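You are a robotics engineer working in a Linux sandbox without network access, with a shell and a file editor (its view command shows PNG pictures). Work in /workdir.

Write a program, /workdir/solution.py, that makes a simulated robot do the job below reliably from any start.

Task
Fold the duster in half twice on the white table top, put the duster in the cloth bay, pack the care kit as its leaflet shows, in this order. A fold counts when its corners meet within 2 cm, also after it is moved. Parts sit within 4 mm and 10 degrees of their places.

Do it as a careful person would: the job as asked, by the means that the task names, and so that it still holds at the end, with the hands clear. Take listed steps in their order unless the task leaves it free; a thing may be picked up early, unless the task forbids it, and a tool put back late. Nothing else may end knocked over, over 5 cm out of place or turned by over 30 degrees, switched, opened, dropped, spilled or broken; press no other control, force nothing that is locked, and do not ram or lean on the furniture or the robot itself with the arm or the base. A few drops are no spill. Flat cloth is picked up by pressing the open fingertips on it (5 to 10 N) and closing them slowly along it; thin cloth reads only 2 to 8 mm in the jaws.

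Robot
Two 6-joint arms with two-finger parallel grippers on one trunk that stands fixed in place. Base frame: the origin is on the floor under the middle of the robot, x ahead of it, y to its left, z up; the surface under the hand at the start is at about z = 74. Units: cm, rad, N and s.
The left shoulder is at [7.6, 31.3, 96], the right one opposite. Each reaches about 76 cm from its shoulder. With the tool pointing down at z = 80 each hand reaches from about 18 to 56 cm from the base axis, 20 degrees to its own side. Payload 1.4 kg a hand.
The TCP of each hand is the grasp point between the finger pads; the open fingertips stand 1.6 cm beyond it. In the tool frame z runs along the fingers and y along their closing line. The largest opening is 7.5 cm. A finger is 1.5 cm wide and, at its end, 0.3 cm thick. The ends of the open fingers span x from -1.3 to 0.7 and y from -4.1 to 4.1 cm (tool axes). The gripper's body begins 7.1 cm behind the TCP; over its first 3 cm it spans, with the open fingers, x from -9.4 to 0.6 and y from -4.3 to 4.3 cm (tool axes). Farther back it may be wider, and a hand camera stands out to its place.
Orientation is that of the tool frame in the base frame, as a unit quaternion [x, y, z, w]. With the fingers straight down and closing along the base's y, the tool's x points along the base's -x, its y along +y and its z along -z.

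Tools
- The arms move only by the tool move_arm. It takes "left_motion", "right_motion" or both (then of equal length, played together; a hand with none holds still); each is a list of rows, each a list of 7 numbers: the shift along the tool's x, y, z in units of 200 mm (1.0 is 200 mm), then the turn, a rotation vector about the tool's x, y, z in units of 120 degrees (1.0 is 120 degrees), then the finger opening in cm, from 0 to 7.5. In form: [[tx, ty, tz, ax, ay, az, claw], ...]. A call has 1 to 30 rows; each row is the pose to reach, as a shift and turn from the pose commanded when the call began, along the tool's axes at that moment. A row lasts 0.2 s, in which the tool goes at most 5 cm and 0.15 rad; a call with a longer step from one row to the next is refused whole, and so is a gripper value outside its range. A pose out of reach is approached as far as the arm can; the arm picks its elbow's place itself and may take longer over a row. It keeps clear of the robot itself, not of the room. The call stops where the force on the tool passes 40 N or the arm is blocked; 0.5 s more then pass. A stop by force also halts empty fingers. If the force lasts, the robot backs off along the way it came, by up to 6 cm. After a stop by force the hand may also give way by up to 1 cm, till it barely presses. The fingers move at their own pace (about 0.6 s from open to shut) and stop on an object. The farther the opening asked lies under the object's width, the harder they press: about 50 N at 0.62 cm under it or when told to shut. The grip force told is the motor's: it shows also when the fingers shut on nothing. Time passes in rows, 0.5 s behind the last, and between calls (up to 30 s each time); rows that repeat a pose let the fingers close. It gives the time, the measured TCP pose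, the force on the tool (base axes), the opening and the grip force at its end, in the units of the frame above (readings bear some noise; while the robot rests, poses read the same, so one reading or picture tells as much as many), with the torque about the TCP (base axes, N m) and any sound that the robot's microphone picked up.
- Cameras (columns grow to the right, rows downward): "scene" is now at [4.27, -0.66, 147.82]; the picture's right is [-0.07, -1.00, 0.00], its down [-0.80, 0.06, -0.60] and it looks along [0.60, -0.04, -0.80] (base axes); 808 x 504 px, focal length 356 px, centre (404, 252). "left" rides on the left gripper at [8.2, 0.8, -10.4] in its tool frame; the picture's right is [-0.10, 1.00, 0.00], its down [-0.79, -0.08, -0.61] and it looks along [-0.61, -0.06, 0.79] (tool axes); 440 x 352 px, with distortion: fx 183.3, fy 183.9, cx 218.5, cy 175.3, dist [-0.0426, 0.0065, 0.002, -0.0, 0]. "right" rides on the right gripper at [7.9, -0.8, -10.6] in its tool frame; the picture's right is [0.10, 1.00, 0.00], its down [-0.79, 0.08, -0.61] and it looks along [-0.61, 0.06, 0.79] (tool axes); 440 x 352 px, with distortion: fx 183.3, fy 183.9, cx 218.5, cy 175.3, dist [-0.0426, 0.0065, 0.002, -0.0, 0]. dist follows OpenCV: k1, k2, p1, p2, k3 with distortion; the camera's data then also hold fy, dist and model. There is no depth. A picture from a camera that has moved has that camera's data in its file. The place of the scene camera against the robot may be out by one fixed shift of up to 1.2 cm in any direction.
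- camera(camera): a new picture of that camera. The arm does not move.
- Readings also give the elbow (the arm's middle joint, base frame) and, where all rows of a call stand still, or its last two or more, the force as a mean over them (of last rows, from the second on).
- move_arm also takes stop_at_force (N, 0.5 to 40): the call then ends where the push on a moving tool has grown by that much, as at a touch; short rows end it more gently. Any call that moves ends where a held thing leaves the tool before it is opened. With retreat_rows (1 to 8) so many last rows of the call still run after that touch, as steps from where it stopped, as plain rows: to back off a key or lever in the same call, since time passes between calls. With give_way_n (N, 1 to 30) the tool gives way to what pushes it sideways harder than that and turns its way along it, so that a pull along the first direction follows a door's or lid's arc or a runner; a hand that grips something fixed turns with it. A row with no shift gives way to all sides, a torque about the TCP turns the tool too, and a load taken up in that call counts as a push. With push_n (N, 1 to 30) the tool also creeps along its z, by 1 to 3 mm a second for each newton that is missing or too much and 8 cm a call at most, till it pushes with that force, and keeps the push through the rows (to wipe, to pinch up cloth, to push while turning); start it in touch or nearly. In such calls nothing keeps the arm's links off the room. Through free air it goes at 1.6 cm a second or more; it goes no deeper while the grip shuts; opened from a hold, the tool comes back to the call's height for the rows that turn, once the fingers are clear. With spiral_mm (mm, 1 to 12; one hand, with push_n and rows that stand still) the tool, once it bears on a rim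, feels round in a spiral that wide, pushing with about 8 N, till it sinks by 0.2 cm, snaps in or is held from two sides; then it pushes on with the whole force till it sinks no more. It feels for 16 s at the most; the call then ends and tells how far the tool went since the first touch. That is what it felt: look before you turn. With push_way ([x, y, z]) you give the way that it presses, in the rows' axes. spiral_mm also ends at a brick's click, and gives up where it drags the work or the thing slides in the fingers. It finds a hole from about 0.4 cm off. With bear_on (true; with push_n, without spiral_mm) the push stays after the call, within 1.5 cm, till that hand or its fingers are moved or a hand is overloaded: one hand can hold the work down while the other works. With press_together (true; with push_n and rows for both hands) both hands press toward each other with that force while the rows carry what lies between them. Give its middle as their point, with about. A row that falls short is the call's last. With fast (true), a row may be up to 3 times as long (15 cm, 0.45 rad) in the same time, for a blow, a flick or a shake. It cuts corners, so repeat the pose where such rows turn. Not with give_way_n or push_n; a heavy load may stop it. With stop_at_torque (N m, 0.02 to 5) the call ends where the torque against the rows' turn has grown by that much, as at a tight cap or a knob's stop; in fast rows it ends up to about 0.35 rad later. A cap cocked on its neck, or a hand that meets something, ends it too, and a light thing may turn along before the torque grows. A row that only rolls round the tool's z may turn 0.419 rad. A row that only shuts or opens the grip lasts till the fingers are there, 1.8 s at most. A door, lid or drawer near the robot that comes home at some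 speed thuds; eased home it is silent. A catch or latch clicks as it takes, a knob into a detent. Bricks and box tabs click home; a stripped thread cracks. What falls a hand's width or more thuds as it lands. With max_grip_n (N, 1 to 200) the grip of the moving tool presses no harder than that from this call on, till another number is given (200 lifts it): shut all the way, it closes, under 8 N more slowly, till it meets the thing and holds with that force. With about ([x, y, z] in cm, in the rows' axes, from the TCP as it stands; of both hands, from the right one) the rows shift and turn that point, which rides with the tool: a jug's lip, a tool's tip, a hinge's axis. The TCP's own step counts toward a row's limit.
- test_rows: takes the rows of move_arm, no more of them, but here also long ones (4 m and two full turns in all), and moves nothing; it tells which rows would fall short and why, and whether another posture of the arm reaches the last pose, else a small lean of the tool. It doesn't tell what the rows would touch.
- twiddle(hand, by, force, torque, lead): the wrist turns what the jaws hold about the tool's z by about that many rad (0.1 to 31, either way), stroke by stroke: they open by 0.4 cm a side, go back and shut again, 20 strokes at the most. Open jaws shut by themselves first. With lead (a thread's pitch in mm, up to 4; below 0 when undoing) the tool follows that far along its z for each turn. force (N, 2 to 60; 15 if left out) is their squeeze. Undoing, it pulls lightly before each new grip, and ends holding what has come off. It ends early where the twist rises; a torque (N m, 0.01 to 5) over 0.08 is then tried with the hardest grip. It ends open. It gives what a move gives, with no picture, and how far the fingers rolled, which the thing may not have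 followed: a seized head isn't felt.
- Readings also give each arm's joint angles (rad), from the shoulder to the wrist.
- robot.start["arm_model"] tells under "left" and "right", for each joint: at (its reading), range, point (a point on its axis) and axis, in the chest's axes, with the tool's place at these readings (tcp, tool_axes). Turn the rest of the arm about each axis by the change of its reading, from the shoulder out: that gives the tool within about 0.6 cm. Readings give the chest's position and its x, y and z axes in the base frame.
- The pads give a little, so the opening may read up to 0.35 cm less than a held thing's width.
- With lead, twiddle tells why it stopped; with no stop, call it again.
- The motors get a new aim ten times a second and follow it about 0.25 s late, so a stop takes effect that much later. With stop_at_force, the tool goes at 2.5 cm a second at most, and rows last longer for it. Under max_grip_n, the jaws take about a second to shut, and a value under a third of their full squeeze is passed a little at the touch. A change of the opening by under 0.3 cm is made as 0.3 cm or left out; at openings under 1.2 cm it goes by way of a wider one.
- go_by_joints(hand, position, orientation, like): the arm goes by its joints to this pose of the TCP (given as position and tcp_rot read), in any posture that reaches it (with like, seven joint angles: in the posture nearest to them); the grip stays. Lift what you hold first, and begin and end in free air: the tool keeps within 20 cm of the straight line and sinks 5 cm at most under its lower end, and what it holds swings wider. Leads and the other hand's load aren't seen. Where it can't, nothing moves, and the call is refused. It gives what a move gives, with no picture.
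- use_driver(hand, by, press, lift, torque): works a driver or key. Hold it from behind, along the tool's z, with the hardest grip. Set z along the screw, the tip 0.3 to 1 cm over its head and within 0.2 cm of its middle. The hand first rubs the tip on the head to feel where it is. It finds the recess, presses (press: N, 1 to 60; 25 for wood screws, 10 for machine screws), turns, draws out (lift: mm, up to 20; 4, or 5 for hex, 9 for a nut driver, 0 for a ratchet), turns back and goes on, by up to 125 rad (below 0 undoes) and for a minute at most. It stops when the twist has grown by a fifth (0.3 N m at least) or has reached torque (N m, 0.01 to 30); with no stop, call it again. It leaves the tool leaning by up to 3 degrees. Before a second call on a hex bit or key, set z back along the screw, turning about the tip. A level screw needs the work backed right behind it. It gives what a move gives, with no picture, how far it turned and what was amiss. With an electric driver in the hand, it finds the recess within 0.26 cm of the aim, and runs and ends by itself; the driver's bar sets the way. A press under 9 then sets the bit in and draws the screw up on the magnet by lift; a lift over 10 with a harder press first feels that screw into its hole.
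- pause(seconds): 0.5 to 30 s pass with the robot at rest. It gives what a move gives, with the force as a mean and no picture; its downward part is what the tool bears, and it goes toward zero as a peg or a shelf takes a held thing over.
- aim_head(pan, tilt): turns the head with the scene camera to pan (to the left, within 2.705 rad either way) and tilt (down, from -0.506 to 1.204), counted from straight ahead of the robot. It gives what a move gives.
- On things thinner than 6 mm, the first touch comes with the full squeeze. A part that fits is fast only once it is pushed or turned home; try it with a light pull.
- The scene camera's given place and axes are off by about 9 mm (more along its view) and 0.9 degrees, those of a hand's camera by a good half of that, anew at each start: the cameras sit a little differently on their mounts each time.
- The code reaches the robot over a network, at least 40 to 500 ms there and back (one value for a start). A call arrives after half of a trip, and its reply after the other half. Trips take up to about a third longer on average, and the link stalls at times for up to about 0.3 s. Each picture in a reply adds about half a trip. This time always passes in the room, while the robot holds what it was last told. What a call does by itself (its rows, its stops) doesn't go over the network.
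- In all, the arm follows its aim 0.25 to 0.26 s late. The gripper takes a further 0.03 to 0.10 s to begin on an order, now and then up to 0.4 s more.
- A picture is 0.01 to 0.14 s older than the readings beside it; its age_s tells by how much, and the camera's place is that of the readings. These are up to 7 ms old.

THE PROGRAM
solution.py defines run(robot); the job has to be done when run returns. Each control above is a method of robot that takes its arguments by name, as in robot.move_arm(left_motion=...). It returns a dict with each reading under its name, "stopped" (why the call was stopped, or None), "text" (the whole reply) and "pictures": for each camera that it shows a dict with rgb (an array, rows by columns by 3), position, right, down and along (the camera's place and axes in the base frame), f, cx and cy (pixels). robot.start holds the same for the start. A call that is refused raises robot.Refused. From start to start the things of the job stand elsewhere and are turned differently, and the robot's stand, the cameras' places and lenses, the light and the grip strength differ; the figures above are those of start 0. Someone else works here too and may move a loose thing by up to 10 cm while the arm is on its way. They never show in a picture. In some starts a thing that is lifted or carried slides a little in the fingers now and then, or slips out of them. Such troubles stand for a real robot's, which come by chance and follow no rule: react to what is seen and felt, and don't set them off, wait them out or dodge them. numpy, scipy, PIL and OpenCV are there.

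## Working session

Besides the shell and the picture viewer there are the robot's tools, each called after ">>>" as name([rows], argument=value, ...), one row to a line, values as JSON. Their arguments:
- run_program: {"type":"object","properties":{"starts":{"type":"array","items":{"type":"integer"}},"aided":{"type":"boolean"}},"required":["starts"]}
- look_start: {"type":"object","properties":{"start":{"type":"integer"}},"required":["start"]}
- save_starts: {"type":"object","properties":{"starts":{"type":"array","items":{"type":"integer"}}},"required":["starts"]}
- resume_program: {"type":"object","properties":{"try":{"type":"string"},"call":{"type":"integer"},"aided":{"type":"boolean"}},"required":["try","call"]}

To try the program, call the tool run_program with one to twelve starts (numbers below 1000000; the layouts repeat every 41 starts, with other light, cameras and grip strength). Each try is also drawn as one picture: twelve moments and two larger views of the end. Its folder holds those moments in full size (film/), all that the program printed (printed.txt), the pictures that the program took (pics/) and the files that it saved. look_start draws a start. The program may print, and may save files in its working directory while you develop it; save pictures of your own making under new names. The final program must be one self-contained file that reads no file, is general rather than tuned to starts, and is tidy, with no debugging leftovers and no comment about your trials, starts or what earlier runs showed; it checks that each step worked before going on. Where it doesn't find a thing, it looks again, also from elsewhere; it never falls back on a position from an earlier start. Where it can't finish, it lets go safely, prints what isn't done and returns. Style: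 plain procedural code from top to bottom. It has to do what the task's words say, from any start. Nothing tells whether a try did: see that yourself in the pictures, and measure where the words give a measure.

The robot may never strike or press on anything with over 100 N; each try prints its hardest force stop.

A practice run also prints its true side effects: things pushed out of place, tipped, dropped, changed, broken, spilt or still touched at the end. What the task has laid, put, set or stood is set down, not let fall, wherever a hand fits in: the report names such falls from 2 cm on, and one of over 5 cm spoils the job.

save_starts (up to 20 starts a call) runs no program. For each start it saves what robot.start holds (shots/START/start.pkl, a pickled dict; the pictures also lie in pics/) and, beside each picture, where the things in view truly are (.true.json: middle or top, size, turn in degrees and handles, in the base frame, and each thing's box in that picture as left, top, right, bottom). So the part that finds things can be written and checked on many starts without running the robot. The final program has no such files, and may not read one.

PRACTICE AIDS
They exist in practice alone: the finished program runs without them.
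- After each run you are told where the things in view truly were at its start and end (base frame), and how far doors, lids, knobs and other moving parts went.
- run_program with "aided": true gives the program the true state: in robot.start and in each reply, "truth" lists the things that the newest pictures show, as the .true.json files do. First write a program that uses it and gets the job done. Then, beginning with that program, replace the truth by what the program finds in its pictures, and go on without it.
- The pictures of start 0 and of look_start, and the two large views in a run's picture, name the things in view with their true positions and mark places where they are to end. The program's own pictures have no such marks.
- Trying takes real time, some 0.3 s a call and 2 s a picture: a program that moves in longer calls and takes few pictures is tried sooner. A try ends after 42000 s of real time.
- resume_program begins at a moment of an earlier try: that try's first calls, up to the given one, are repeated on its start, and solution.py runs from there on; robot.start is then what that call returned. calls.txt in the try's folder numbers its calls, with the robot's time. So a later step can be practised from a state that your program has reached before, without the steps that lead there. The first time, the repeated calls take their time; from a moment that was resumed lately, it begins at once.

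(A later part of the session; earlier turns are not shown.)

```bash
cd /workdir/dev && sed -n '330,$p' d_parts.py
```

```text
def in_hand(plan, view, held):
    """The part's pose in the tool's frame as this picture shows it; it can slide or swing between the pads."""
    shape, down = PARTS[plan["name"]], -view["tool"][1][2] * [1, 0, 1]
    views = [dict(unhidden(view, plan["name"], placed(held[0], view["tool"])), pose=S["fix"][plan["hand"]]["mount"])]
    slides = np.array([down * slide + [x, 0, 0] for x, slide in grid((-0.15, 0.0), (0.15, 1.8), 0.15)])
    best = (float(support(shape, views, held[0][None], held[1], shaded=True)[0]) + 0.08, held)
    for swing in (0.0, -0.06, 0.06, -0.13, 0.13, -0.22, 0.22):
        p, R = chain((TIP / 2, rot([0, swing, 0])), (held[0] - TIP / 2, held[1]))
        scores = support(shape, views, p + slides, R, shaded=True) - 0.1 * np.linalg.norm(slides, axis=1)
        p, R = fit_pose(shape, views, (p + slides[scores.argmax()], R), [0.06, 0.02, 0.1, 0, 0.02, 0.005], (2, 1.5))
        score = support(shape, views, p[None], R, shaded=True)[0] - 0.12 * norm(p - held[0]) - 0.6 * abs(swing)
        best = max(best, (float(score), (p, R)), key=lambda pair: pair[0])
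    print("in hand", "%.2f" % best[0], held[0], best[1][0] - held[0], np.degrees(rotvec(best[1][1] @ held[1].T)))  # DEV
    return best[1]


def carry(plan, held, goal):
    """Carries the part till it is at the pose goal. Tells whether it is still in the hand."""
    hand, name = plan["hand"], plan["name"]
    S["parts"].pop(name, None)
    load = placed(PARTS[name]["edges"][0][::4], held)
    for _ in range(2):
        if go_over(hand, chain(goal, inverse(held)), load) and holds(plan):
            return True
        if not holds(plan):
            break
    S["lost at"] = S["pose"][hand][0]
    return False


def stand(plan, held):
    """Carries the part to its goal on the table and sets it down."""
    hand, name, goal = plan["hand"], plan["name"], plan["goal"]
    if not carry(plan, held, raised(goal, 2.0)):
        return False
    held = in_hand(plan, look(hand), held)
    travel({hand: [chain(raised(goal, height), inverse(held)) for height in (1.0, 0.4, 0.0, -0.3)]}, step=1.0)
    st(hand, "stood")  # DEV
    if chain(S["pose"][hand], held)[0][2] > goal[0][2] + 1.8:
        return False
    S["parts"][name] = (at(chain(S["pose"][hand], held)[0], goal[0][2]), goal[1])
    let_go_of(plan)
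    return True


def shift_part(hand, name, wanted, allowed, may_lie=False):
    """Stands the part elsewhere, first moving a part that is in the way or turning it as it lies. Tells whether there
    was a way to try."""
    pitches = (-45, -30, -15, 0, 10, 20, 30, 40, 48, 53, 57, 58.5, 63)
    goals = standing_places(name, hand, wanted, allowed)
    plan = plan_move(hand, name, goals, pitches)
    loose = [other for other in S["parts"] if other != name and other not in S["packed"]]
    unhindered = plan or plan_move(hand, name, goals, pitches, loose)
    if plan is None and unhindered:
        cloud, spot = placed(hand_points(OPEN), tool_on(unhindered["start"], unhindered["grasp"])), S["parts"][name][0]
        for other in sorted(loose, key=lambda other: distances(cloud, obstacles()[other]).min())[:3]:
            goals = standing_places(other, hand, S["table"] + [-15, 48], lambda spots: (
                np.linalg.norm(spots[:, None] - cloud[::8, :2], axis=2).min(1) > 8) & (spots[:, 1] > spot[1]))
            plan = plan or plan_move(hand, other, goals, pitches)
    if plan is None and may_lie and not is_upright(S["parts"][name]):
        plan = plan_move(hand, name, lying_places(name, hand), (-60, -75, -90, -105, -120))
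    if plan is None:
        return False
    if hand == "left" and S["aim"]["right"][0][1] > -25 or hand == "right" and S["aim"]["left"][0][1] < 45:
        park(other_hand(hand))
    print("shift", hand, plan["name"], "pitch %.0f cost %.2f" % (np.degrees(plan["pitch"]), plan["cost"]), plan["start"][0], plan["goal"][0])  # DEV
    held = take(plan)
    if held is None or not stand(plan, held):
        put_back(plan, held) if held is not None and holds(plan) else locate(plan["name"])
    return True


# ---------------------------------------------------------------- packing

POCKET_PITCHES = (0, 5, 10, 15, 20, -8, -15)
LAST_BIT = 1.05


def pocket_pose(name):
    x, y = ROUND_POCKETS[name][:2] if name in ROUND_POCKETS else (FRONT_ROW_X, S["stick pockets"].get(name, 0.0))
    seat = np.array([x, y, FLOOR_Z + PARTS[name]["size"][2] / 2])
    return chain(S["caddy"], (seat, rot([0, 0, math.pi / 2])))


def pocket_goals(name):
    """The part's poses in its pocket; for want of room it may be let go to slide down the last bit by itself."""
    return [(0.5 * short, raised(pose, short)) for pose in variants(name, pocket_pose(name))
            for short in ((0.0, LAST_BIT) if name in STICKS else (0.0,))]


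def pockets_in_reach(shift):
    """Whether, with the caddy shifted so, the right hand could set each part in next to the earlier ones."""
    actual = {key: S[key] for key in ("caddy", "parts")}
    S.update(caddy=(S["caddy"][0] + at(shift, 0), S["caddy"][1]), parts={})
    for name in PARTS:
        grasps = (grasp_of(name, pitch, crosswise) for pitch in np.radians(POCKET_PITCHES)
                  for crosswise in ((0, 1) if name == "cork" else (0,)))
        if not any(easiest("right", pocket_goals(name), grasp, width + 0.8, obstacles()) for grasp, width in grasps):
            print("pocket out of reach", name, shift)  # DEV
            break
        S["parts"][name] = pocket_pose(name)
    all_in = len(S["parts"]) == len(PARTS)
    S.update(actual)
    return all_in


def locate_caddy():
    """Finds the caddy anew; the packed parts have gone along with it."""
    park("right")
    views = [look("scene")]
    score, pose = find_caddy(views)
    if score < SEEN or norm(pose[0] - S["caddy"][0]) > 0.5:
        spot = (S["caddy"] if score < SEEN else pose)[0]
        score, pose = find_caddy(views + overviews(spot, "right"))
        if score < SEEN:
            raise Failed("the caddy is not to be found")
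        S["caddy"] = pose
        S["parts"].update({name: pocket_pose(name) for name in S["packed"]})
    print("caddy", score, pose[0], np.degrees(rotvec(pose[1])[2]), S["truth"].get("care kit caddy", {}).get("centre"))  # DEV


def push_caddy(wall, towards, yaw, pitch, distance):
    """Pushes on a point of the caddy's wall with both open fingertips; wall, towards and yaw are in its frame."""
    R, way = S["caddy"][1] @ tool(yaw, pitch), S["caddy"][1] @ at(heading(towards), 0)
    fingers = finger_points(OPEN, 1)[:16] @ R.T
    touch = placed(at(wall, 1.4), S["caddy"]) - way * (fingers @ way).max() - UP * fingers[:, 2].min()
    S["grip"]["right"] = OPEN
    if go_over("right", (touch - 1.2 * way + UP * 4, R)):
        straight("right", touch - 1.2 * way, step=1.5)
        straight("right", touch + way * distance, step=0.6)
        behind = float((S["aim"]["right"][0] - S["pose"]["right"][0]) @ way)
        straight("right", touch + way * (distance + min(behind + 0.2, 2.2)), step=0.4, rest=1)
        st("right", "pushed")  # DEV
        straight("right", S["pose"]["right"][0] - 1.3 * way, step=1.0)
    locate_caddy()


def slide_caddy_sideways(y):
    for _ in range(3):
        by = y - S["caddy"][0][1]
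        if abs(by) > 1.2:
            side = math.copysign(1, by)
            push_caddy((0, -side * CADDY_HALF[1]), side * math.pi / 2, -math.pi / 2, 0.0 if by > 0 else 0.6, abs(by))


def bring_pockets_in_reach():
    """Where the front pockets lie too close to the robot, pushes the empty caddy a little way off."""
    shifts = [(0, 0), (1.5, 0), (3, 0)] + [(3, -aside) for aside in (2.5, 5, 7.5, 10, 12.5)]
    ahead, aside = next((shift for shift in shifts if pockets_in_reach(np.array(shift) - [0.7, 0])), shifts[-1])
    print("shift caddy", ahead, aside)  # DEV
    slide_caddy_sideways(S["caddy"][0][1] + aside)
    if ahead:
        push_caddy((BAY_X + BAY_HALF, 0), 0.0, 0.0, 0.6, ahead)


def read_labels():
    """Which stick belongs in which pocket: the leaflet's order, unless the labels in front of the pockets differ."""
    spots = placed(np.array([[LABEL_X, y, FOAM_Z] for y in STICK_POCKETS_Y]), S["caddy"])
    votes = 0.2 * np.eye(4)
    for view in overviews(spots.mean(0), "right"):
        pixels = project(view, spots)
        votes += [sample(likeness(view, stick), pixels) * sample(view["free"], pixels, 0) for stick in STICKS]
    print("labels", votes.ravel())  # DEV
    S["stick pockets"] = {STICKS[i]: STICK_POCKETS_Y[j] for i, j in zip(*linear_sum_assignment(-votes))}


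def leaving_out(view, clouds):
    """The same picture without what these clouds of points cover."""
    covered = np.zeros_like(view["free"])
    for points in clouds:
        ahead = points[(points - view["pose"][0]) @ view["pose"][1][:, 2] > 1.0]
        if len(ahead):
            cv2.fillPoly(covered, [cv2.convexHull(np.int32(project(view, ahead) + 0.5))], 1)
    return dict(view, free=view["free"] * (1 - cv2.dilate(covered, np.ones((7, 7), np.uint8))))


def above_foam(name):
    return upper_part(PARTS[name], FOAM_Z - FLOOR_Z - PARTS[name]["size"][2] / 2 - 0.1)


def packed_clouds():
    return [placed(above_foam(name)["edges"][0], S["parts"][name]) for name in S["packed"]]


def unhidden(view, name, point):
    """The same picture without the other parts that stand nearer to the camera than this one, which is at point."""
    eye = view["pose"][0][:2]
    loose = [placed(PARTS[other]["edges"][0], pose) for other, pose in S["parts"].items()
             if other not in (name, *S["packed"])]
    return leaving_out(view, [cloud for cloud in packed_clouds() + loose
                              if norm(cloud.mean(0)[:2] - eye) < norm(point[:2] - eye) - 1])


def caddy_from(view):
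    """The caddy's pose as this close picture shows it, or None if it is no longer there."""
    def support_of(pose):
        return support(CADDY, [view], pose[0][None], pose[1], shaded=True)[0]

    p, R = S["caddy"]
    places = np.array([p + at(shift, z) for shift in grid((-1.6, -1.6), (1.6, 1.6), 0.2) for z in (-0.35, 0.0, 0.35)])
    likely = places[np.argsort(-support(CADDY, [view], places, R, shaded=True))[:4]]
    pose = max((fit_pose(CADDY, [view], (place, R), [0.5, 0.5, 0.2, 0.004, 0.004, 0.015], (7, 4, 2, 1.5))
                for place in (p, *likely)), key=support_of)
    print("caddy_from %.2f" % support_of(pose))  # DEV
    return pose if support_of(pose) > 0.25 else None


def height_in_pocket(name, view):
    """How far above its seat the picture shows the part in its pocket, or None if it is not there."""
    view = unhidden(view, name, pocket_pose(name)[0])
    p, R = chain(caddy_from(leaving_out(view, packed_clouds())) or S["caddy"], chain(inverse(S["caddy"]), pocket_pose(name)))
    heights = np.arange(-0.3, 3.0, 0.15)
    scores = np.max([support(above_foam(name), [view], p + [x, y, 0] + heights[:, None] * UP, R, shaded=True)
                     for x, y in grid((-0.1, -0.1), (0.1, 0.1), 0.1)], 0) - 0.05 * np.maximum(heights - 0.3, 0)
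    print("in pocket", name, "%.2f at %.2f" % (scores.max(), heights[scores.argmax()]), "low %.2f" % scores[:6].max())  # DEV
    keep(view, name + "_in", shapes=[(above_foam(name), (p + heights[scores.argmax()] * UP, R))])  # DEV
    beside = p + [at(shift, FOAM_Z - FLOOR_Z) for shift in grid((-1.8, -1.8), (1.8, 1.8), 0.15)]
    on_foam = support(PARTS[name], [view], beside, R, shaded=True).max()
    print("   on foam %.2f" % on_foam)  # DEV
    return heights[scores.argmax()] if scores.max() > max(0.15, on_foam - 0.1) else None


# The way of a part's lowest corner into the pocket's corner: two shifts, the height over the foam, the share of tilt.
ENTRY = [(-0.25, -0.25, 0.7, 1), (-0.25, -0.25, 0.3, 1), (-0.25, -0.25, 0.0, 1), (-0.25, -0.25, -0.3, 1), (-0.25, -0.25, -0.5, 1),
         (0.0, -0.25, -0.55, 1), (0.3, -0.25, -0.55, 1), (0.6, -0.2, -0.55, 1), (0.45, 0.1, -0.6, 1),
         (0.35, 0.4, -0.6, 1), (0.3, 0.65, -0.65, 1), (0.3, 0.45, -0.8, 0.9), (0.3, 0.3, -1.0, 0.7),
         (0.2, 0.2, -1.2, 0.45), (0.1, 0.1, -1.4, 0.2), (0, 0, -1.6, 0), (0, 0, -1.6, 0)]


def entry_way(name, goal, lean):
    """The part's poses on the way into the pocket: tilted towards lean, its low corner is guided by the walls."""
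    size = PARTS[name]["size"]
    corner = at(lean * size[:2] * (0.35 if PARTS[name]["round"] else 0.5), -size[2] / 2)
    tilt = np.cross(UP, at(lean * np.maximum(0.28 / size[:2], 0.05), 0))
    return [chain(goal, (corner + at(lean * [a, b], FOAM_Z - FLOOR_Z + height) - rot(tilt * share) @ corner,
                         rot(tilt * share))) for a, b, height, share in ENTRY]


def leans_for(plan, held, goal):
    """The sides towards which the hand has room to tilt the part, the best first."""
    hand, things, ranked = plan["hand"], obstacles((plan["name"],)), []
    for lean in np.array([(1, 1), (-1, -1), (1, -1), (-1, 1)]):
        way = [chain(pose, inverse(held)) for pose in entry_way(plan["name"], goal, lean)[::3]]
        room = min(clearance(placed(hand_points(plan["width"]), pose), things) for pose in way)
        if room > 0.2 and min(margin(hand, *pose) for pose in way) > 0.02 and accepted({hand: way[1:4]}):
            ranked.append((-min(room, 1.0), len(ranked), lean))
    print("leans", ranked)  # DEV
    return [lean for _, _, lean in sorted(ranked)] or [np.zeros(2)]


def line_up(plan, held, seat, lean):
    """Brings the part to the start of its way in by the hand's camera. Gives the tool's way and the part's hold."""
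    hand, name = plan["hand"], plan["name"]
    held = in_hand(plan, look(hand), held)
    for _ in range(4):
        view = look(hand)
        caddy = caddy_from(leaving_out(view, packed_clouds() + [placed(PARTS[name]["edges"][0], chain(view["tool"], held))]))
        if caddy is None:
            return None, held
        way = [chain(pose, inverse(held)) for pose in entry_way(name, chain(caddy, seat), lean)]
        off = np.append(way[0][0] - view["tool"][0], rotvec(way[0][1] @ view["tool"][1].T))
        keep(view, name + "_servo", shapes=[(CADDY, caddy), (PARTS[name], chain(view["tool"], held))], k=2)  # DEV
        T = S["truth"]  # DEV
        if TN[name] in T and "care kit caddy" in T:  # DEV
            print("servo", name, off[:3], np.degrees(off[3:]), "caddy", caddy[0] - S["caddy"][0], "err", np.array(T[TN[name]]["centre"]) - T["care kit caddy"]["centre"] + [0, 0, 1.7] - chain(view["tool"], held)[0] + caddy[0], T["care kit caddy"]["centre"])  # DEV
        if norm(off[:3] * [1, 1, 0.5]) < 0.18 and norm(off[3:]) < 0.025:
            break
        straight(hand, *nudged(S["aim"][hand], off))
    return way, held


def insert(plan, held):
    """Carries the part over its pocket and sets it in. Tells whether it is in; if not, it may still be held."""
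    hand, name, depth = plan["hand"], plan["name"], FOAM_Z - FLOOR_Z
    goal = (pocket_pose(name)[0], plan["goal"][1])
    seat, rest = chain(inverse(S["caddy"]), goal), LAST_BIT - (plan["goal"][0] - goal[0])[2]
    if not carry(plan, held, raised(goal, depth + 1.6)):
        return False
    for lean, shift in zip(6 * leans_for(plan, held, goal), [(0, 0), (0, 0), (-0.3, 0), (0.3, 0), (0, -0.3), (0, 0.3)]):
        way, held = line_up(plan, held, (seat[0] + at(shift, 0), seat[1]), lean)
        if way is None:
            break
        lag = 0.5 * (S["aim"][hand][0] - S["pose"][hand][0])
        play(rows_through([{hand: (p + lag, R, 0.0)} for p, R in way[1:]]))
        above = S["pose"][hand][0][2] - way[-1][0][2]
        st(hand, "entered %s %.2f" % (lean, above))  # DEV
        if holds(plan) and above < 0.7:
            if rest > 0.5:
                straight(hand, *raised(S["aim"][hand], -rest - 0.45), step=0.5, rest=1)
                st(hand, "home %.2f" % (S["pose"][hand][0][2] - way[-1][0][2] + rest))  # DEV
            let_go_of(plan, 0.9)
            return True
        if not holds(plan):
            S["lost at"] = S["pose"][hand][0]
            break
        straight(hand, *raised(way[-1], 3.2))
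    return False


def put_back(plan, held):
    """Stands a part that could not be brought to its goal on free table."""
    hand, name = plan["hand"], plan["name"]
    goals = standing_places(name, hand, S["pose"][hand][0][:2], lambda spots: spots[:, 1] > S["caddy"][0][1])
    choice = easiest(hand, goals, plan["grasp"], plan["width"] + 0.8, obstacles((name,)))
    if choice is None or not stand(dict(plan, goal=choice[1]), held):
        if holds(plan):
            raise Failed(f"there is no way to set the part '{name}' down")
        locate(name)


def handy(spots):
    """Which of these spots the right hand reaches with its fingers straight down."""
    return (np.linalg.norm(spots - BASE["right"][:2], axis=1) < 46) & (spots[:, 1] > S["caddy"][0][1])


def is_seated(name):
    """Looks whether the part sits all the way down in its pocket, and notes where it is."""
    heights = [height_in_pocket(name, look("right"))]
    if heights[0] is None or heights[0] > 0.65:
        heights += [height_in_pocket(name, view) for view in overviews(pocket_pose(name)[0], "right")]
    heights = [height for height in heights if height is not None]
    if not heights:
        locate(name)
        return False
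    height = np.median(heights)
    S["parts"][name] = raised(pocket_pose(name), height * (height > 0.65))
    return height <= 0.65


def pack(name):
    """Gets the part into its pocket; the left hand first passes it over where the right one cannot reach it."""
    relay, stuck = np.array([max(30.0, S["table"][0] - 27), -8.0]), 0
    for _ in range(10):
        park("left")
        if S["aim"]["right"][0][1] > S["caddy"][0][1] + 12:
            park("right")
        check_parts()
        if name not in S["parts"]:
            locate(name)
        plan = plan_move("right", name, pocket_goals(name), POCKET_PITCHES)
        if plan is None:
            hands = ("left", "right") if S["parts"][name][0][1] > 3 else ("right", "left")
            if not any(shift_part(hand, name, relay - [0, 8 * (hand == "right")], handy, stuck > 0) for hand in hands):
                stuck += 1
                if stuck > 2:
                    raise Failed("no hand can take it where it is")
                locate(name)
            continue
        print("insert", name, "pitch %.0f cost %.2f" % (np.degrees(plan["pitch"]), plan["cost"]), plan["start"][0], np.degrees(angle_of(-chain(plan["goal"], plan["grasp"])[1][:, 0])).round(), plan["goal"][0][2] - pocket_pose(name)[0][2])  # DEV
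        held = take(plan)
        if insert(plan, held) if held else norm((plan["start"][0] - pocket_pose(name)[0])[:2]) < 1:
            if is_seated(name):
                S["packed"].append(name)
                return
        elif held and holds(plan):
            put_back(plan, held)
            locate_caddy()
        else:
            locate(name)
    raise Failed("it is not in its pocket")


def survey_things(views):
    """Finds the caddy, the table and the parts in the survey's pictures."""
    views = [studied(view) for view in views]
    score, S["caddy"] = find_caddy([view for view in views if view["name"] != "left"])
    if score < SEEN:
        raise Failed("the caddy is not to be found")
    S.update(table=find_table(views[0]), parts={}, packed=[], shown={}, duster=None)
    S["stick pockets"] = dict(zip(STICKS, STICK_POCKETS_Y))
    print("caddy", score, S["caddy"][0], "table", S["table"], S["stick pockets"])  # DEV
    for name in PARTS:
        score, pose = search_part(name, [view for view in views if view["name"] != "right"], stands=True)
        if score > SEEN:
            S["parts"][name] = pose
        if score < 0.45:
            attempt(f"finding the part '{name}'", locate, name)
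```

```bash
cd /workdir/dev && python3 s2.py '185*' 2>&1 | cut -c1-420
```

```text
1: 10=20 T 13=33 N 15=27 T 18=53 U 21=45 U 24=50 U arm! 27=54 Et 34=70 U 37=63 N 39=43 T 42=61 E arm! lost:take_up 46=61 U 49=69 E 57=95 E 65=87 E f 74=80 force!
3: 12=23 T 15=49 U 18=63 E 26=80 E f FOLDED@423 (-0.4 0.1 1.1) (0.4 0.1 0.3) True 46=50 47=52 TURNED(0.8 1.3) REL 3.2 61=28 PACKET(3.2) arm! 65=28 PACKET(3.2) 69=27 BAY(3.5)@609 rej(1.2 1.3 3.5) 70=27 T 73=45 U 76=45 Et 82=16 T 85=45 U 88=59 E 96=94 E f FOLDED@1055 (0.2 -0.3 0.0) (-0.1 0.7 0.2) False 116=51
5: 12=21 T 15=47 U 18=85 E 25=98 E f FOLDED@457 (0.7 0.1 0.8) (-0.4 -0.6 0.0) True 45=50 46=49 TURNED(0.8 1.0) REL 1.3 60=26 PACKET(1.3) arm! 64=27 PACKET(1.4) 68=26 BAY(1.3)@656
7: 12=21 T 15=37 T 18=42 U 21=55 Et 29=83 E 37=89 E f FOLDED@607 (0.4 -0.1 1.0) (0.7 0.2 1.2) True 57=51 58=50 TURNED(0.9 1.4) REL 1.3 72=27 PACKET(1.3) arm! 76=27 PACKET(1.6) 80=25 BAY(0.9)@789 rej(0.3 0.5 0.9) 81=25 T 84=45 U 87=39 U 90=45 U 93=64 E 101=89 E f FOLDED@1132 (0.4 -0.4 0.7) (0.5 -0.5 0.2) True 121=50 122=51 TURNED(0.6 0.7) REL 1.4 136=25 PACKET(1.4) arm! 140=26 PACKET(1.3) 144=26 BAY(2.2)@1314 rej(0.4 
9: 16=21 T 19=33 T 22=46 N 24=72 E f FOLDED@481 (0.0 -0.8 1.3) (0.3 -0.7 0.3) True 44=51 45=51 TURNED(0.8 1.5) REL 4.5 59=27 PACKET(4.5) rej(0.8 0.9 4.5) 60=27 T 63=46 U 66=42 N 68=41 T 71=43 N 73=60 U 76=74 E 83=88 E f 93=88 body!
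11: 12=22 T 15=24 T 18=34 U 21=37 N 23=53 U 26=49 N 28=33 T 31=22 T 34=20 T 37=14 T 40=14 T 43=23 T 46=52 U 49=79 E 57=94 E f FOLDED@1080 (-1.2 -0.5 0.0) (1.4 1.5 0.3) True 77=51 78=51 TURNED(1.3 2.2) lost:second_fold 84=51 TURNED(1.8 2.2) ?! REL 17.5 98=26 PACKET(17.5) rej(2.2 2.8 17.5) 102=26
13: 12=22 T 15=34 N 17=34 U 20=35 N 22=44 U 25=51 N 27=64 U 30=65 E 37=77 U 40=62 E 48=85 E f FOLDED@781 (0.0 0.2 0.1) (-0.4 1.2 1.1) True 68=51 69=52 TURNED(0.3 1.7) REL 5.5 83=26 PACKET(5.5) rej(1.1 2.1 5.5) 87=26 T 90=34 U 93=46
14: 9=22 T 12=32 T 15=36 U arm! 18=31 T 21=35 U 24=43 N 26=55 T 29=34 U arm! 32=63 E 40=86 E 48=93 E f 58=87 E 64=30 T lost:by_point 66=34
16: 14=21 T 17=44 U 20=67 E 28=97 E f FOLDED@506 (0.2 -0.2 0.1) (0.0 -0.6 0.3) True 48=51 49=51 TURNED(0.2 0.6) ?! REL 2.2 63=27 PACKET(2.2) arm! 67=27 PACKET(2.2) 71=26 BAY(2.7)@708 rej(0.6 1.3 2.7) 72=26 T 75=46 U 78=43 U 81=38 U 84=76 U 87=57 E 95=95 E f 105=99 arm!
17: 8=21 T 11=23 T 14=34 N 16=28 T 19=50 U 22=80 E 30=76 U 33=59 E 41=96 E f FOLDED@713 (-0.3 -0.6 0.0) (1.0 0.9 1.3) True 61=49 62=49 TURNED(0.9 1.8) ?! lost:second_fold 70=35 rej(0.5 1.0 13.0) 71=35 U arm! 74=62 N 76=54 U 79=57 U 82=59
18: 8=24 T 11=38 T 14=48 U arm! 17=47 N 19=60 U arm! 22=69 E 29=56 U arm! 32=56 U arm! 35=64 E 42=89 E 50=97 E f FOLDED@818 (-1.7 0.3 0.1) (0.8 0.3 1.1) True 70=51 71=51 TURNED(1.3 1.5) REL 20.0 85=28 PACKET(20.0) rej(1.8 2.2 20.0) 86=28 T 89=40
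20: 6=21 T 9=25 T 12=36 U 15=34 T 18=40 U 21=37 N 23=26 T 26=51 N 28=42 T 31=41 U 34=47 N 36=46 T 39=30 N 41=23
```

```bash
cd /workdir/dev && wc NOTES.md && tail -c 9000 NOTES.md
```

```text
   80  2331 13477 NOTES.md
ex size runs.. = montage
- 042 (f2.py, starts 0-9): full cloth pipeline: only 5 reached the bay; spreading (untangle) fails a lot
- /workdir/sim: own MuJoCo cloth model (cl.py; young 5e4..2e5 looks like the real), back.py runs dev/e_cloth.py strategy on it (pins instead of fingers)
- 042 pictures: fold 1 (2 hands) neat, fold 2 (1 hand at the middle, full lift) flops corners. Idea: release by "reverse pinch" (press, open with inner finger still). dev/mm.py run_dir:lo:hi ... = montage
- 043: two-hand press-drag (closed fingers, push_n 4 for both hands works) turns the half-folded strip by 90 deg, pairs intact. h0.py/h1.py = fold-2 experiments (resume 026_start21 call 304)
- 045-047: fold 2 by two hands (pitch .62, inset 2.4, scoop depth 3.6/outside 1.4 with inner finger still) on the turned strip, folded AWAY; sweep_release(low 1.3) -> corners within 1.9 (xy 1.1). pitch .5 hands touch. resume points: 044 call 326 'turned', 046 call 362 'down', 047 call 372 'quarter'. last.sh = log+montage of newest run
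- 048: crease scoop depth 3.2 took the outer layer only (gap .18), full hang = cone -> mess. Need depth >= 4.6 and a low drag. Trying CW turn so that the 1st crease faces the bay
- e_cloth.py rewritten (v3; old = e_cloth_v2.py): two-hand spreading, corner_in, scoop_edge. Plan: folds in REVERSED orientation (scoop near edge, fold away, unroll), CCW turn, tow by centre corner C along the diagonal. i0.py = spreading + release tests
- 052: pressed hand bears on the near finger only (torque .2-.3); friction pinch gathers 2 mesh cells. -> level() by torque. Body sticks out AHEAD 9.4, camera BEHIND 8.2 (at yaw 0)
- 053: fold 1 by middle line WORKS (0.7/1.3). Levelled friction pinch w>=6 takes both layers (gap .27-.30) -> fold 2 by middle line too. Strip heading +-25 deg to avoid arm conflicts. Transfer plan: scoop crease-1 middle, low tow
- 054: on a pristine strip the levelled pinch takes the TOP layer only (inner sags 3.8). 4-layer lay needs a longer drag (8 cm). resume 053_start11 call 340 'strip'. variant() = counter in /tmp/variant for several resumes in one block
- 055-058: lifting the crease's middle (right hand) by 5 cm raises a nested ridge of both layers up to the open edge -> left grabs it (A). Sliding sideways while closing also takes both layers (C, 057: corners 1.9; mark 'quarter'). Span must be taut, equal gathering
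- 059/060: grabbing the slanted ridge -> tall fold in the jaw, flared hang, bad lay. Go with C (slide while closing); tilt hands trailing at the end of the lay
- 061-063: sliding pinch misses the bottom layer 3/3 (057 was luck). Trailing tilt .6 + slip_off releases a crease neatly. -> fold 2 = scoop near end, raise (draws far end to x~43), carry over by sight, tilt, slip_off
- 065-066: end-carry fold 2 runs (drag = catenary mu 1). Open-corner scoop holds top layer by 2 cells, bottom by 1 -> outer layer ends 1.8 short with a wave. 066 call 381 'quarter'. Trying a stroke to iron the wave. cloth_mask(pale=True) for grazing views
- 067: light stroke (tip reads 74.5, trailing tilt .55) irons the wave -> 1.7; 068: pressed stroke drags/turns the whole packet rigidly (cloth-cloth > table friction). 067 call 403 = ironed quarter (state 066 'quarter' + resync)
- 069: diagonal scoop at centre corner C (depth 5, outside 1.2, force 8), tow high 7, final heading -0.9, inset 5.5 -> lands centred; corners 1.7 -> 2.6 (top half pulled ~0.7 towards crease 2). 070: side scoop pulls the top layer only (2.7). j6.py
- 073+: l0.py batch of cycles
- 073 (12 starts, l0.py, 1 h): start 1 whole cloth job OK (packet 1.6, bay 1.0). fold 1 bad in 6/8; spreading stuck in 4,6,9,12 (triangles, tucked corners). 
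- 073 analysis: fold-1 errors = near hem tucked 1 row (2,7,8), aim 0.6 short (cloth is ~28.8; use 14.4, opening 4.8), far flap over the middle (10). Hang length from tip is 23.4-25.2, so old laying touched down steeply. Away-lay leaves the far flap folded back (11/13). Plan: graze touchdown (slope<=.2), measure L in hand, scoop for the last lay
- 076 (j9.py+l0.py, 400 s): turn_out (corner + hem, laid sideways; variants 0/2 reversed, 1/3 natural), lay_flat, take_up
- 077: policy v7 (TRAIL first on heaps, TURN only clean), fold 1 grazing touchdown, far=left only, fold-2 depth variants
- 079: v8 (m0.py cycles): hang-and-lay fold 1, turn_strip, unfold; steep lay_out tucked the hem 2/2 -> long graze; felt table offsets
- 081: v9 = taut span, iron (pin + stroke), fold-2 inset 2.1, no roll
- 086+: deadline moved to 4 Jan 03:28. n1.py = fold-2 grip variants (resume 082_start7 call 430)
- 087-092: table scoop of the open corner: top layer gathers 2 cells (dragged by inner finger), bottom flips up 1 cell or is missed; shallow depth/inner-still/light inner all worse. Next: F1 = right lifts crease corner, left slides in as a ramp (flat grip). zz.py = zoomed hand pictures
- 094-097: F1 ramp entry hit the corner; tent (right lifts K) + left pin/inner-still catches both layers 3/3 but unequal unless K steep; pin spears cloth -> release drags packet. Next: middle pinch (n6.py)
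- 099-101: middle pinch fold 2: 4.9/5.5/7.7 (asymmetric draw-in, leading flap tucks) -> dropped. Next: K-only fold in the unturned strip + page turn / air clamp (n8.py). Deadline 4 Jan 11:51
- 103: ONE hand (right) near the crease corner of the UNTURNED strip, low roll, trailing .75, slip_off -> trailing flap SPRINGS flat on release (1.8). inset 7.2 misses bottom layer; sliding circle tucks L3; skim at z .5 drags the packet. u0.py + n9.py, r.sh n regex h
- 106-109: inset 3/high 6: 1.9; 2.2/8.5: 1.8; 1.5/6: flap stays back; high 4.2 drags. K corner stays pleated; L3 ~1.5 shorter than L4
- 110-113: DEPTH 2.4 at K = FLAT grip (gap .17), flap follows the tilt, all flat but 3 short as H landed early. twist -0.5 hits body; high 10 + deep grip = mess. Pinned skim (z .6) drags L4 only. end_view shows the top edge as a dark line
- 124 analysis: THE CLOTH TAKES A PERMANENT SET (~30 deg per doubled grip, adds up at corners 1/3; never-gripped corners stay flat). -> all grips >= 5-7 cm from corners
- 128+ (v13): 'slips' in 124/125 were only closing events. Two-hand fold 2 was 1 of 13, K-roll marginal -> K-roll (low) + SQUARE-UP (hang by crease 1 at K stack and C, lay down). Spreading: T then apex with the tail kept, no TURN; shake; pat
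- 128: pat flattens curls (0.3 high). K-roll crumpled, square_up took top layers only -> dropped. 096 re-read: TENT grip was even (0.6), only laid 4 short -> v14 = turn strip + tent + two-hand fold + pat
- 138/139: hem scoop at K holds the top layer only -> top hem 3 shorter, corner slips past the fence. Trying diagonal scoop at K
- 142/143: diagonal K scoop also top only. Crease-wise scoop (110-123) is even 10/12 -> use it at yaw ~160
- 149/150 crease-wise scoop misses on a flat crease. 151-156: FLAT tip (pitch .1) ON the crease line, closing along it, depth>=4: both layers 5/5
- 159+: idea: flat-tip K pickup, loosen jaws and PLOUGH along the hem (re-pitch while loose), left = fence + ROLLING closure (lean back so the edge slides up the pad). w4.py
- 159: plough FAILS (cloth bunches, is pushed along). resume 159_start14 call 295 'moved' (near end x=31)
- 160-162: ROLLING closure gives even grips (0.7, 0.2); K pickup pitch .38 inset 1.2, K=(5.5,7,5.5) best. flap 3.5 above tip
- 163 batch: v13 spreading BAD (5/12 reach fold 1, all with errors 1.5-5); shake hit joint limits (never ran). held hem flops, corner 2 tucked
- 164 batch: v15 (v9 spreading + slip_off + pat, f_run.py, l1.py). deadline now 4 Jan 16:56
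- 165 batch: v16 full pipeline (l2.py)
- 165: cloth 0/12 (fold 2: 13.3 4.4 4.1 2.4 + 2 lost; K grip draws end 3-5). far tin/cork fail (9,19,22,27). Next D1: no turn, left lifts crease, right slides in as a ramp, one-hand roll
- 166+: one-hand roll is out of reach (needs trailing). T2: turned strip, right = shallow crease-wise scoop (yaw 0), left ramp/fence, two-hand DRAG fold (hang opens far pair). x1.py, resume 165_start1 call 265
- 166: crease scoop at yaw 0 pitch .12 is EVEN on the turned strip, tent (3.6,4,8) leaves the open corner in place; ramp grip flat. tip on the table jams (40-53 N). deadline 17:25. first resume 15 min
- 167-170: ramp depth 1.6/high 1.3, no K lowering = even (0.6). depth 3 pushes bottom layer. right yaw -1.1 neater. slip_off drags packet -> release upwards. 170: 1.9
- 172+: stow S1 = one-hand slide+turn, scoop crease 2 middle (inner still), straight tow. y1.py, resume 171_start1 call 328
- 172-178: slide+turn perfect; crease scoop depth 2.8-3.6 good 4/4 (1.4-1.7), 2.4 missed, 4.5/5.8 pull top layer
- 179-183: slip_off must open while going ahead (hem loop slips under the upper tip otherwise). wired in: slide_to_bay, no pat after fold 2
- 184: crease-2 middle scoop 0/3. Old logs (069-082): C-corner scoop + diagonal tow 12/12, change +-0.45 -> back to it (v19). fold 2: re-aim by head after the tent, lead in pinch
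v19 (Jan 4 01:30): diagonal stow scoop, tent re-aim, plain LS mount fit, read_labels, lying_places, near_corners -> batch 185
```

```bash
cd /workdir/dev && cat dbg2.py dbg3.py dbg4.py | cut -c1-220; cat t22.py
```

```text
import pickle, builtins
_LOGF=open('log.txt','w')
def print(*a):
    builtins.print('%6.1f'%S.get('last',{}).get('time',0),*a,file=_LOGF); _LOGF.flush()
np.set_printoptions(suppress=True,precision=2,linewidth=200)
d=math.radians
_N=[0]
TN={'pot':'touch up pot','tin':'green beeswax tin','bottle':'worktop oil bottle','cork':'cork block',**{c:c+' filler stick' for c in ("black", "brown", "yellow", "white")}}
def tr():
    t=S.get('truth',{}).get('duster')
    return t and (t['own_corners'],t['lies_open'],t['top_z'])
def keep(cam,tag,pts=(),shapes=(),k=1):
    _N[0]+=1
    im=cv2.resize(cam['rgb'][:,:,::-1],None,fx=k,fy=k,interpolation=cv2.INTER_CUBIC).copy()
    for p in pts:
        u=(project(cam,p)+.5)*k-.5; cv2.drawMarker(im,(int(round(u[0])),int(round(u[1]))),(255,0,0),cv2.MARKER_CROSS,9,1)
    for sh,pose in shapes:
        _,px,_,ok=edges_seen(sh,cam,pose[0][None],pose[1])
        for u in (px[ok]+.5)*k-.5: cv2.circle(im,(int(round(u[0])),int(round(u[1]))),0,(255,255,0),-1)
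    cv2.imwrite(f's{_N[0]:03d}_{tag}.png',im if cam['name']=='scene' else im[::-1,::-1])
def snap(name='scene',tag=''):
    c=picture(name); keep(c,name+tag); print('snap',_N[0],name,tag,tr()); return c
def st(h,tag=''):
    l=S['last']; print(tag,h,'p',S['pose'][h][0],'aim',S['aim'][h][0],'F',l[h+'_ft_force'],'T',l[h+'_wrist_torque'],'gap',l[h+'_finger_gap'],l[h+'_gripper_force'],l['stopped'])
def top(tag='',cam=None,pts=(),k=7,c=None):
    cam=cam or picture('scene'); _N[0]+=1
    c=c if c is not None else S['zone']['middle']
    x1,y1=c[0]+25,c[1]+25
    X,Y=np.meshgrid(x1-np.arange(50*k)/k,y1-np.arange(50*k)/k,indexing='ij')
    im=sample(cam['rgb'],project(cam,np.stack([X,Y,0*X+74.2],-1)))[:,:,::-1].copy()
    t=S['truth'].get('duster')
    if t:
        for i,q in enumerate(t['own_corners']): cv2.putText(im,str(i),(int((y1-q[1])*k)-4,int((x1-q[0])*k)+4),0,0.5,(255,0,0),1)
    for q in pts: cv2.drawMarker(im,(int((y1-q[1])*k),int((x1-q[0])*k)),(0,160,0),cv2.MARKER_CROSS,9,1)
    cv2.imwrite(f's{_N[0]:03d}_{tag}.png',im)
    print('top',_N[0],tag,tr())
    return cam
def dist():
    if not tr(): return
    C=np.array(tr()[0]); print('   dist',[round(norm(C[i]-C[j]),1) for i,j in((0,1),(1,2),(2,3),(3,0),(0,2),(1,3))])
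def dump(tag):
    pickle.dump({k:v for k,v in S.items() if k not in('robot','last')},open(f'state_{tag}.pkl','wb'))

def top(tag='',cam=None,outline=None,k=6,c=None,pts=()):
    cam=cam or picture('scene'); _N[0]+=1
    c=c if c is not None else S['zone']+[14,0]
    x1,y1=c[0]+24,c[1]+25
    X,Y=np.meshgrid(x1-np.arange(48*k)/k,y1-np.arange(50*k)/k,indexing='ij')
    im=sample(cam['rgb'],project(cam,np.stack([X,Y,0*X+74.2],-1)))[:,:,::-1].copy()
    px=lambda q:(int((y1-q[1])*k),int((x1-q[0])*k))
    t=S['truth'].get('duster'); off=gauge()
    if t:
        for i,q in enumerate(t['own_corners']):
            u=px(np.array(q[:2])+off); cv2.putText(im,str(i),(u[0]-4,u[1]+4),0,0.45,(255,0,0),1)
    if outline is not None:
        for q in corners_of(outline):
            if q['flaw']<1.5: cv2.line(im,px(q['tip']-q['inward']*2.5),px(q['tip']-q['inward']*1),(0,160,0) if q['flaw']<1 else (0,0,255),2)
    for q in pts: cv2.drawMarker(im,px(q),(0,160,0),cv2.MARKER_CROSS,9,1)
    cv2.imwrite(f's{_N[0]:03d}_T{tag}.png',im)
    print('top',_N[0],tag,tr(),'area',outline is not None and round(area_of(outline)), dists())
    return cam
def gauge():
    t=S['truth'].get('care kit caddy')
    if t and 'gauge' not in S: S['gauge']=S['caddy'][0][:2]-t['centre'][:2]
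    return S.get('gauge',np.zeros(2))
def dists():
    if not tr(): return
    C=np.array(tr()[0]); return [round(norm(C[i]-C[j]),1) for i,j in((0,1),(1,2),(2,3),(3,0),(0,2),(1,3))]
def near_corner(p):
    if not tr(): return
    E=np.array(tr()[0])[:,:2]+gauge()-p; i=int(np.linalg.norm(E,axis=1).argmin()); return i,E[i].round(1)
def resume(robot,run,tag):
    begin(robot); keepers={k:S[k] for k in('robot','last')}
    S.update(pickle.load(open(f'/workdir/runs/{run}/state_{tag}.pkl','rb'))); S.update(keepers); note(robot.start)
def mark(tag):
    note(S['robot'].pause(seconds=0.5)); dump(tag); print('MARK',tag)
def watch(hand, tag):
    keep(look(hand), hand + '_' + tag.replace(' ', '')); print(tag, tr(), dists(), gap(hand), 'tip', tip_of(hand))
def pairs(ahead):
    if not tr(): return
    C=np.array(tr()[0]); A=np.array([[*ahead,0],[*left_of(ahead),0],[0,0,1]]); m=C.mean(0); m[2]=74
    return 'in frame', ((C-m)@A.T).round(1).tolist()
def variant():
    import os
    for k in range(1000):
        try: os.mkdir(f'/tmp/variant/{k}'); return k
        except FileExistsError: pass
def set_layers(outline):
    if not tr(): return
    C=np.array(tr()[0]); o=np.argsort(C[:,0]); far,near=list(o[2:]),list(o[:2])
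    mate={f:next((n for n in near if (n-f)%2),near[0]) for f in far}
    far.sort(key=lambda f:C[f,2]+C[mate[f],2])
    S['layers']=[far[0],far[1],mate[far[1]],mate[far[0]]]
def layers(ahead):
    if not tr() or 'layers' not in S: return
    S['truth']={t['name']:t for t in S['last'].get('truth',[])} if S['last'].get('truth') and 0 else S['truth']
    C=np.array(tr()[0])[S['layers']]; A=np.array([[*ahead,0],[*left_of(ahead),0],[0,0,1]])
    return ' '.join('(%.1f %.1f %.1f)'%tuple(v) for v in ((C-C[0])@A.T)[1:])+' max %.1f'%max(dists())
def sample_view(view,tag,ahead):
    _N[0]+=1
    pickle.dump(dict(view={k:view.get(k) for k in('pose','f','c','dist','rgb','name','gap','tool')},truth=tr(),gauge=gauge(),
        S={k:v for k,v in S.items() if k in('fix','own gripper','caddy','table','parts','layers','open corner','zone','far','pose','felt table')}),open(f'v{_N[0]:03d}_{tag}.pkl','wb'))
    keep(view,tag); print(tag.upper(),layers(ahead))
def strip_err(ahead):
    if not tr(): return
    C=np.array(tr()[0]); A=np.array([[*ahead,0],[*left_of(ahead),0],[0,0,1]]); Q=(C-C.mean(0))@A.T
    o=np.argsort(-Q[:,1]); out=[]
    for pair in (o[:2],o[2:]):
        b,t=sorted(pair,key=lambda i:C[i,2]); out.append('(%.1f %.1f %.1f)'%tuple(Q[t]-Q[b]))
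    return ' '.join(out)
def side_view(hand,corner,ahead,yaw,pitch,tag):
    S['grip'][hand]=OPEN
    R=tool(yaw,pitch); cam=R@np.array([8.0,0,-12.1])
    ok=travel({hand:[holding(hand,corner+heading(yaw)*(1.5),2.6,R)]})
    view=look(hand); S['far']=(corner,ahead); sample_view(view,tag,ahead)
def samples1(end,ahead):
    S.pop('layers',None); S['ahead']=ahead
    watch('left','released'); watch('right','released'); print('FOLDED',strip_err(ahead))
def samples2(end,ahead,width):
    S['ahead']=ahead
    watch('left','released'); print('RELEASED',layers(ahead))
def ironed(hand,tip,outward):
    play([{hand:(S['aim'][hand][0]-at(outward*3.0,0),S['aim'][hand][1],OPEN)}]*4)
    view=look(hand); S['far']=(tip,outward); sample_view(view,('one' if S['folds']==1 else 'two')+hand,S['ahead'])
    print('IRONED',hand,strip_err(S['ahead']) if S['folds']==1 else layers(S['ahead']), 'moved', near_corner(tip))

def uvz(p):
    O, U = S['frame']
    q = np.atleast_2d(p) - at(O, 74)
    return np.stack([q[:, :2] @ U, q[:, :2] @ -left_of(U), q[:, 2]], 1).round(1).tolist()

def state(tag):
    if not tr(): return
    C = np.array(tr()[0])[S['layers']] + at(gauge(), 0)
    print(tag, uvz(C), 'L', uvz(tip_of('left')), gap('left'), 'max', max(dists()))

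def set_layers(U):
    C = np.array(tr()[0]); o = np.argsort(C[:, :2] @ U); far, near = list(o[2:]), list(o[:2])
    mate = {f: next((n for n in near if (n - f) % 2), near[0]) for f in far}
    far.sort(key=lambda f: C[f, 2] + C[mate[f], 2])
    S['layers'] = [far[0], far[1], mate[far[1]], mate[far[0]]]

def samples2(tag, O=None, U=None):
    keep(look('left'), 'f2' + tag)
    if O is not None:
        S['frame'] = (O, U); set_layers(U)
    state(tag.upper())

def packet_views(outline):
    middle, diagonal = diagonal_of(outline)
    U = heading(S['open corner'] + math.pi / 4); V = -left_of(U); S['far'] = (middle, diagonal, outline)
    S['grip']['left'] = OPEN
    for k, (tag, u, v, z, yaw, pitch) in enumerate((('pktop', 3, 0, 6.5, 0, 0.15), ('pklow', 3.5, 1, 2.8, 0, 0.45), ('pkcorner', 5.4, 5.4, 3, -0.785, 0.15))):
        pose = holding('left', middle + u * U + v * V, z, tool(angle_of(-U) + yaw, pitch))
        if clearance(placed(hand_points(OPEN), pose), obstacles(('duster',))) > 0.5:
            travel({'left': [pose]}) if k else go_over('left', pose)
            sample_view(look('left'), tag, U)
    withdraw(['left'])

def samples1(end, ahead):
    S.pop('layers', None); S['ahead'] = ahead; S['far'] = (end, ahead)
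    S['grip'].update(left=OPEN, right=OPEN)
    travel(facing(end, ahead, 25, [(2, 4.0)] * 2))
    for hand in SIDE: sample_view(look(hand), 'one' + hand, ahead)
    print('FOLDED', strip_err(ahead))


def hanging(tag, hands):
    keep(picture('scene'), 'hang' + tag)
    if tr():
        C = np.array(tr()[0]) + at(gauge(), 0)
        print('HANG', tag, len(hands), 'below', (tip_of(list(hands)[0])[2] - C[:, 2]).round(1), dists())

def patted(tag, corners):
    return
    for hand in corners:
        keep(look(hand), 'pat' + tag + hand)
        print('   pat', tag, hand, tip_of(hand) - at(corners[hand]['tip'], 74), S['last'][hand + '_ft_force'],
              tr() and [(np.array(c) + at(gauge() - corners[hand]['tip'], -74)).round(1).tolist() for c in tr()[0] if norm(c[:2] - corners[hand]['tip']) < 9])

def samples3(tag):
    for hand in SIDE: keep(look(hand), 'sq' + tag + hand)
    print('SQ', tag, layers(heading(0)), gap('left'), gap('right'), tip_of('left'), tip_of('right'), tr() and tr()[0][S['layers'][0]])

def tent(tag, ahead):
    sample_view(look('left'), 'tent' + tag, ahead) if tag == 'raised' else keep(look('left'), 'tent' + tag)
    if tag in ('raised', 'up'): keep(look('right'), 'tentR' + tag)
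    if tr():
        A = np.array([[*ahead, 0], [*-left_of(ahead), 0], [0, 0, 1]]); O = at(tip_of('left')[:2], 74)
        C = np.array(tr()[0])[S['layers']] + at(gauge(), 0)
        print('TENT', tag, 'top/bottom', ((C[2:] - O) @ A.T).round(1).tolist(), 'tipz %.2f' % (tip_of('left')[2] - 74), 'K', ((tip_of('right') - O) @ A.T).round(1), 'F', S['last']['left_ft_force'][2], gap('left'), gap('r

def near_corner3(p):
    if not tr(): return
    E = np.array(tr()[0]) + at(gauge(), 0) - p; i = int(np.linalg.norm(E, axis=1).argmin()); return i, E[i].round(1).tolist()

def show(tag, a):
    keep(look('left'), 'L' + tag)
    if not tr(): return
    A = np.array([[*a, 0], [*-left_of(a), 0], [0, 0, 1]]); O = at(S['P0'], 74)
    C = np.array(tr()[0])[S['layers']] + at(gauge(), 0)
    print('SHOW', tag, 'top/bot', ((C[2:] - O) @ A.T).round(1).tolist(), 'L', ((tip_of('left') - O) @ A.T).round(1), 'K', ((tip_of('right') - O) @ A.T).round(1),
          'in tool', ((C[2:] - tip_of('left')) @ S['pose']['left'][1]).round(1).tolist(), 'F', S['last']['left_ft_force'][2], gap('left'), gap('right'), 'far', ((C[:2] - O) @ A.T).round(1).tolist())


def more_views(hand, corner):
    S['far'] = {hand: corner}; S['grip'][hand] = OPEN; lv = level_at(corner['tip'] + 5 * corner['inward'])
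    for k, (inside, height, pitch) in enumerate(((6.5, 2.4 + 8 * lv, 0.62 - 0.5 * lv), (8, 2.2 + 3 * lv, 0.15), (7, 2.2 + 3 * lv, -0.3))):
        spot = corner['tip'] + inside * corner['inward']
        yaw = bearing(hand, spot) + np.clip(wrap(angle_of(corner["inward"]) - bearing(hand, spot)), -1.7, 1.7)
        pose = holding(hand, spot, height, tool(yaw, pitch))
        travel({hand: [pose] * 2}) if k else approach({hand: pose})
        sample_view(look(hand), 'mv%d_%d%s' % (k, S['folds'], hand), heading(S.get('open corner', 0) - math.pi / 4))
"""t22.py run_glob : crease scoops - top view before, with the fingers' places, and the picture after"""
exec(open('/workdir/dev/p8.py').read())
exec(open('e_cloth.py').read())
import re
ims=[]
for d in sorted(sum([glob.glob('/workdir/runs/'+g) for g in sys.argv[1].split(',')],[]),key=lambda d:(d.split('_start')[0],int(d.split('start')[-1]))):
    run=d.split('/')[-1]
    calls=[(int(l.split()[0]),float(l.split()[1])) for l in open(d+'/calls.txt') if l.split()[-1]=='camera']
    P=sorted((int(os.path.basename(f).split('_')[0]),f) for f in glob.glob(d+'/pics/*.png')); P=[p for p in P if p[0]>0]
    calls=[(p[0],c[1]) for p,c in zip(P[::-1],calls[::-1]) if p[1].endswith('right.png')][::-1]
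    tag=None; bears=[]
    if not glob.glob(d+'/state_packet*') and not glob.glob(d+'/state_turned*'): load('174_start1','beside'); tag='beside' if int(run[:3])<184 else None
    for l in open(d+'/log.txt'):
        m=re.search(r'MARK (turned\d+|packet\d+)',l)
        if m: tag=m.group(1); load(run,tag)
        if 'REJECTED' in l or 'MARK bay' in l: tag=None
        if not tag or not re.search(sys.argv[2],tag): continue
        m=re.search(r'pinch right \[(.*?)\] open (\S+) down \[(.*?)\] got \[(.*?)\] gap (\S+)',l)
        if m:
            t=float(l.split()[0]); k=int(np.argmin([abs(c[1]-t) for c in calls])); f=lambda s:np.array(s.split(),float)
            spot,op,down,got=f(m.group(1)),float(m.group(2)),f(m.group(3)),f(m.group(4))
            v=pic(run,calls[k-1][0],op); K=20
            X,Y=np.meshgrid(spot[0]+4-np.arange(10*K)/K,spot[1]+5-np.arange(9*K)/K,indexing='ij')
            px=project(v,np.stack([X,Y,0*X+74.3],-1)); im=sample(v['rgb'],px)[:,:,::-1].copy()
            M=sample(np.float32(cloth_mask(v,True)),px,0)[int(3.5*K):int(5*K)].mean(0); edge=Y[0][np.nonzero(M>.5)[0].max()] if (M>.5).any() else 0
            P2=lambda q:(int((spot[1]+5-q[1])*K),int((spot[0]+4-q[0])*K))
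            for s in(1,-1): q=spot+down[:2]+[0,s*op/2]; cv2.line(im,P2(q+[.7,0]),P2(q-[.7,0]),(255,0,0),2)
            q=spot+got[:2]; cv2.line(im,P2(q+[.7,0]),P2(q-[.7,0]),(0,160,0),1)
            aft=cv2.imread(f'{d}/pics/{calls[k][0]:03d}_right.png')[::-1,::-1][150:300,120:300]; aft=cv2.resize(aft,(240,200),interpolation=cv2.INTER_CUBIC)
            im=np.uint8(255*(np.hstack([im,aft])/255.)**.75); txt='%s d%.1f>%.1f g%s'%(run.replace('_start','/'),spot[1]+down[1]+op/2-edge,spot[1]+got[1]+float(m.group(5))/2-edge,m.group(5))
            print(txt, 'cam y %.1f z %.1f'%(v['pose'][0][1]-edge,v['pose'][0][2]-74)); cv2.putText(im,txt,(2,14),0,.55,(0,0,255),2); ims.append(im)
cols=4; ims+=[ims[0]*0]*(-len(ims)%cols)
cv2.imwrite('/tmp/m.png',np.vstack([np.hstack(ims[i:i+cols]) for i in range(0,len(ims),cols)]))
```

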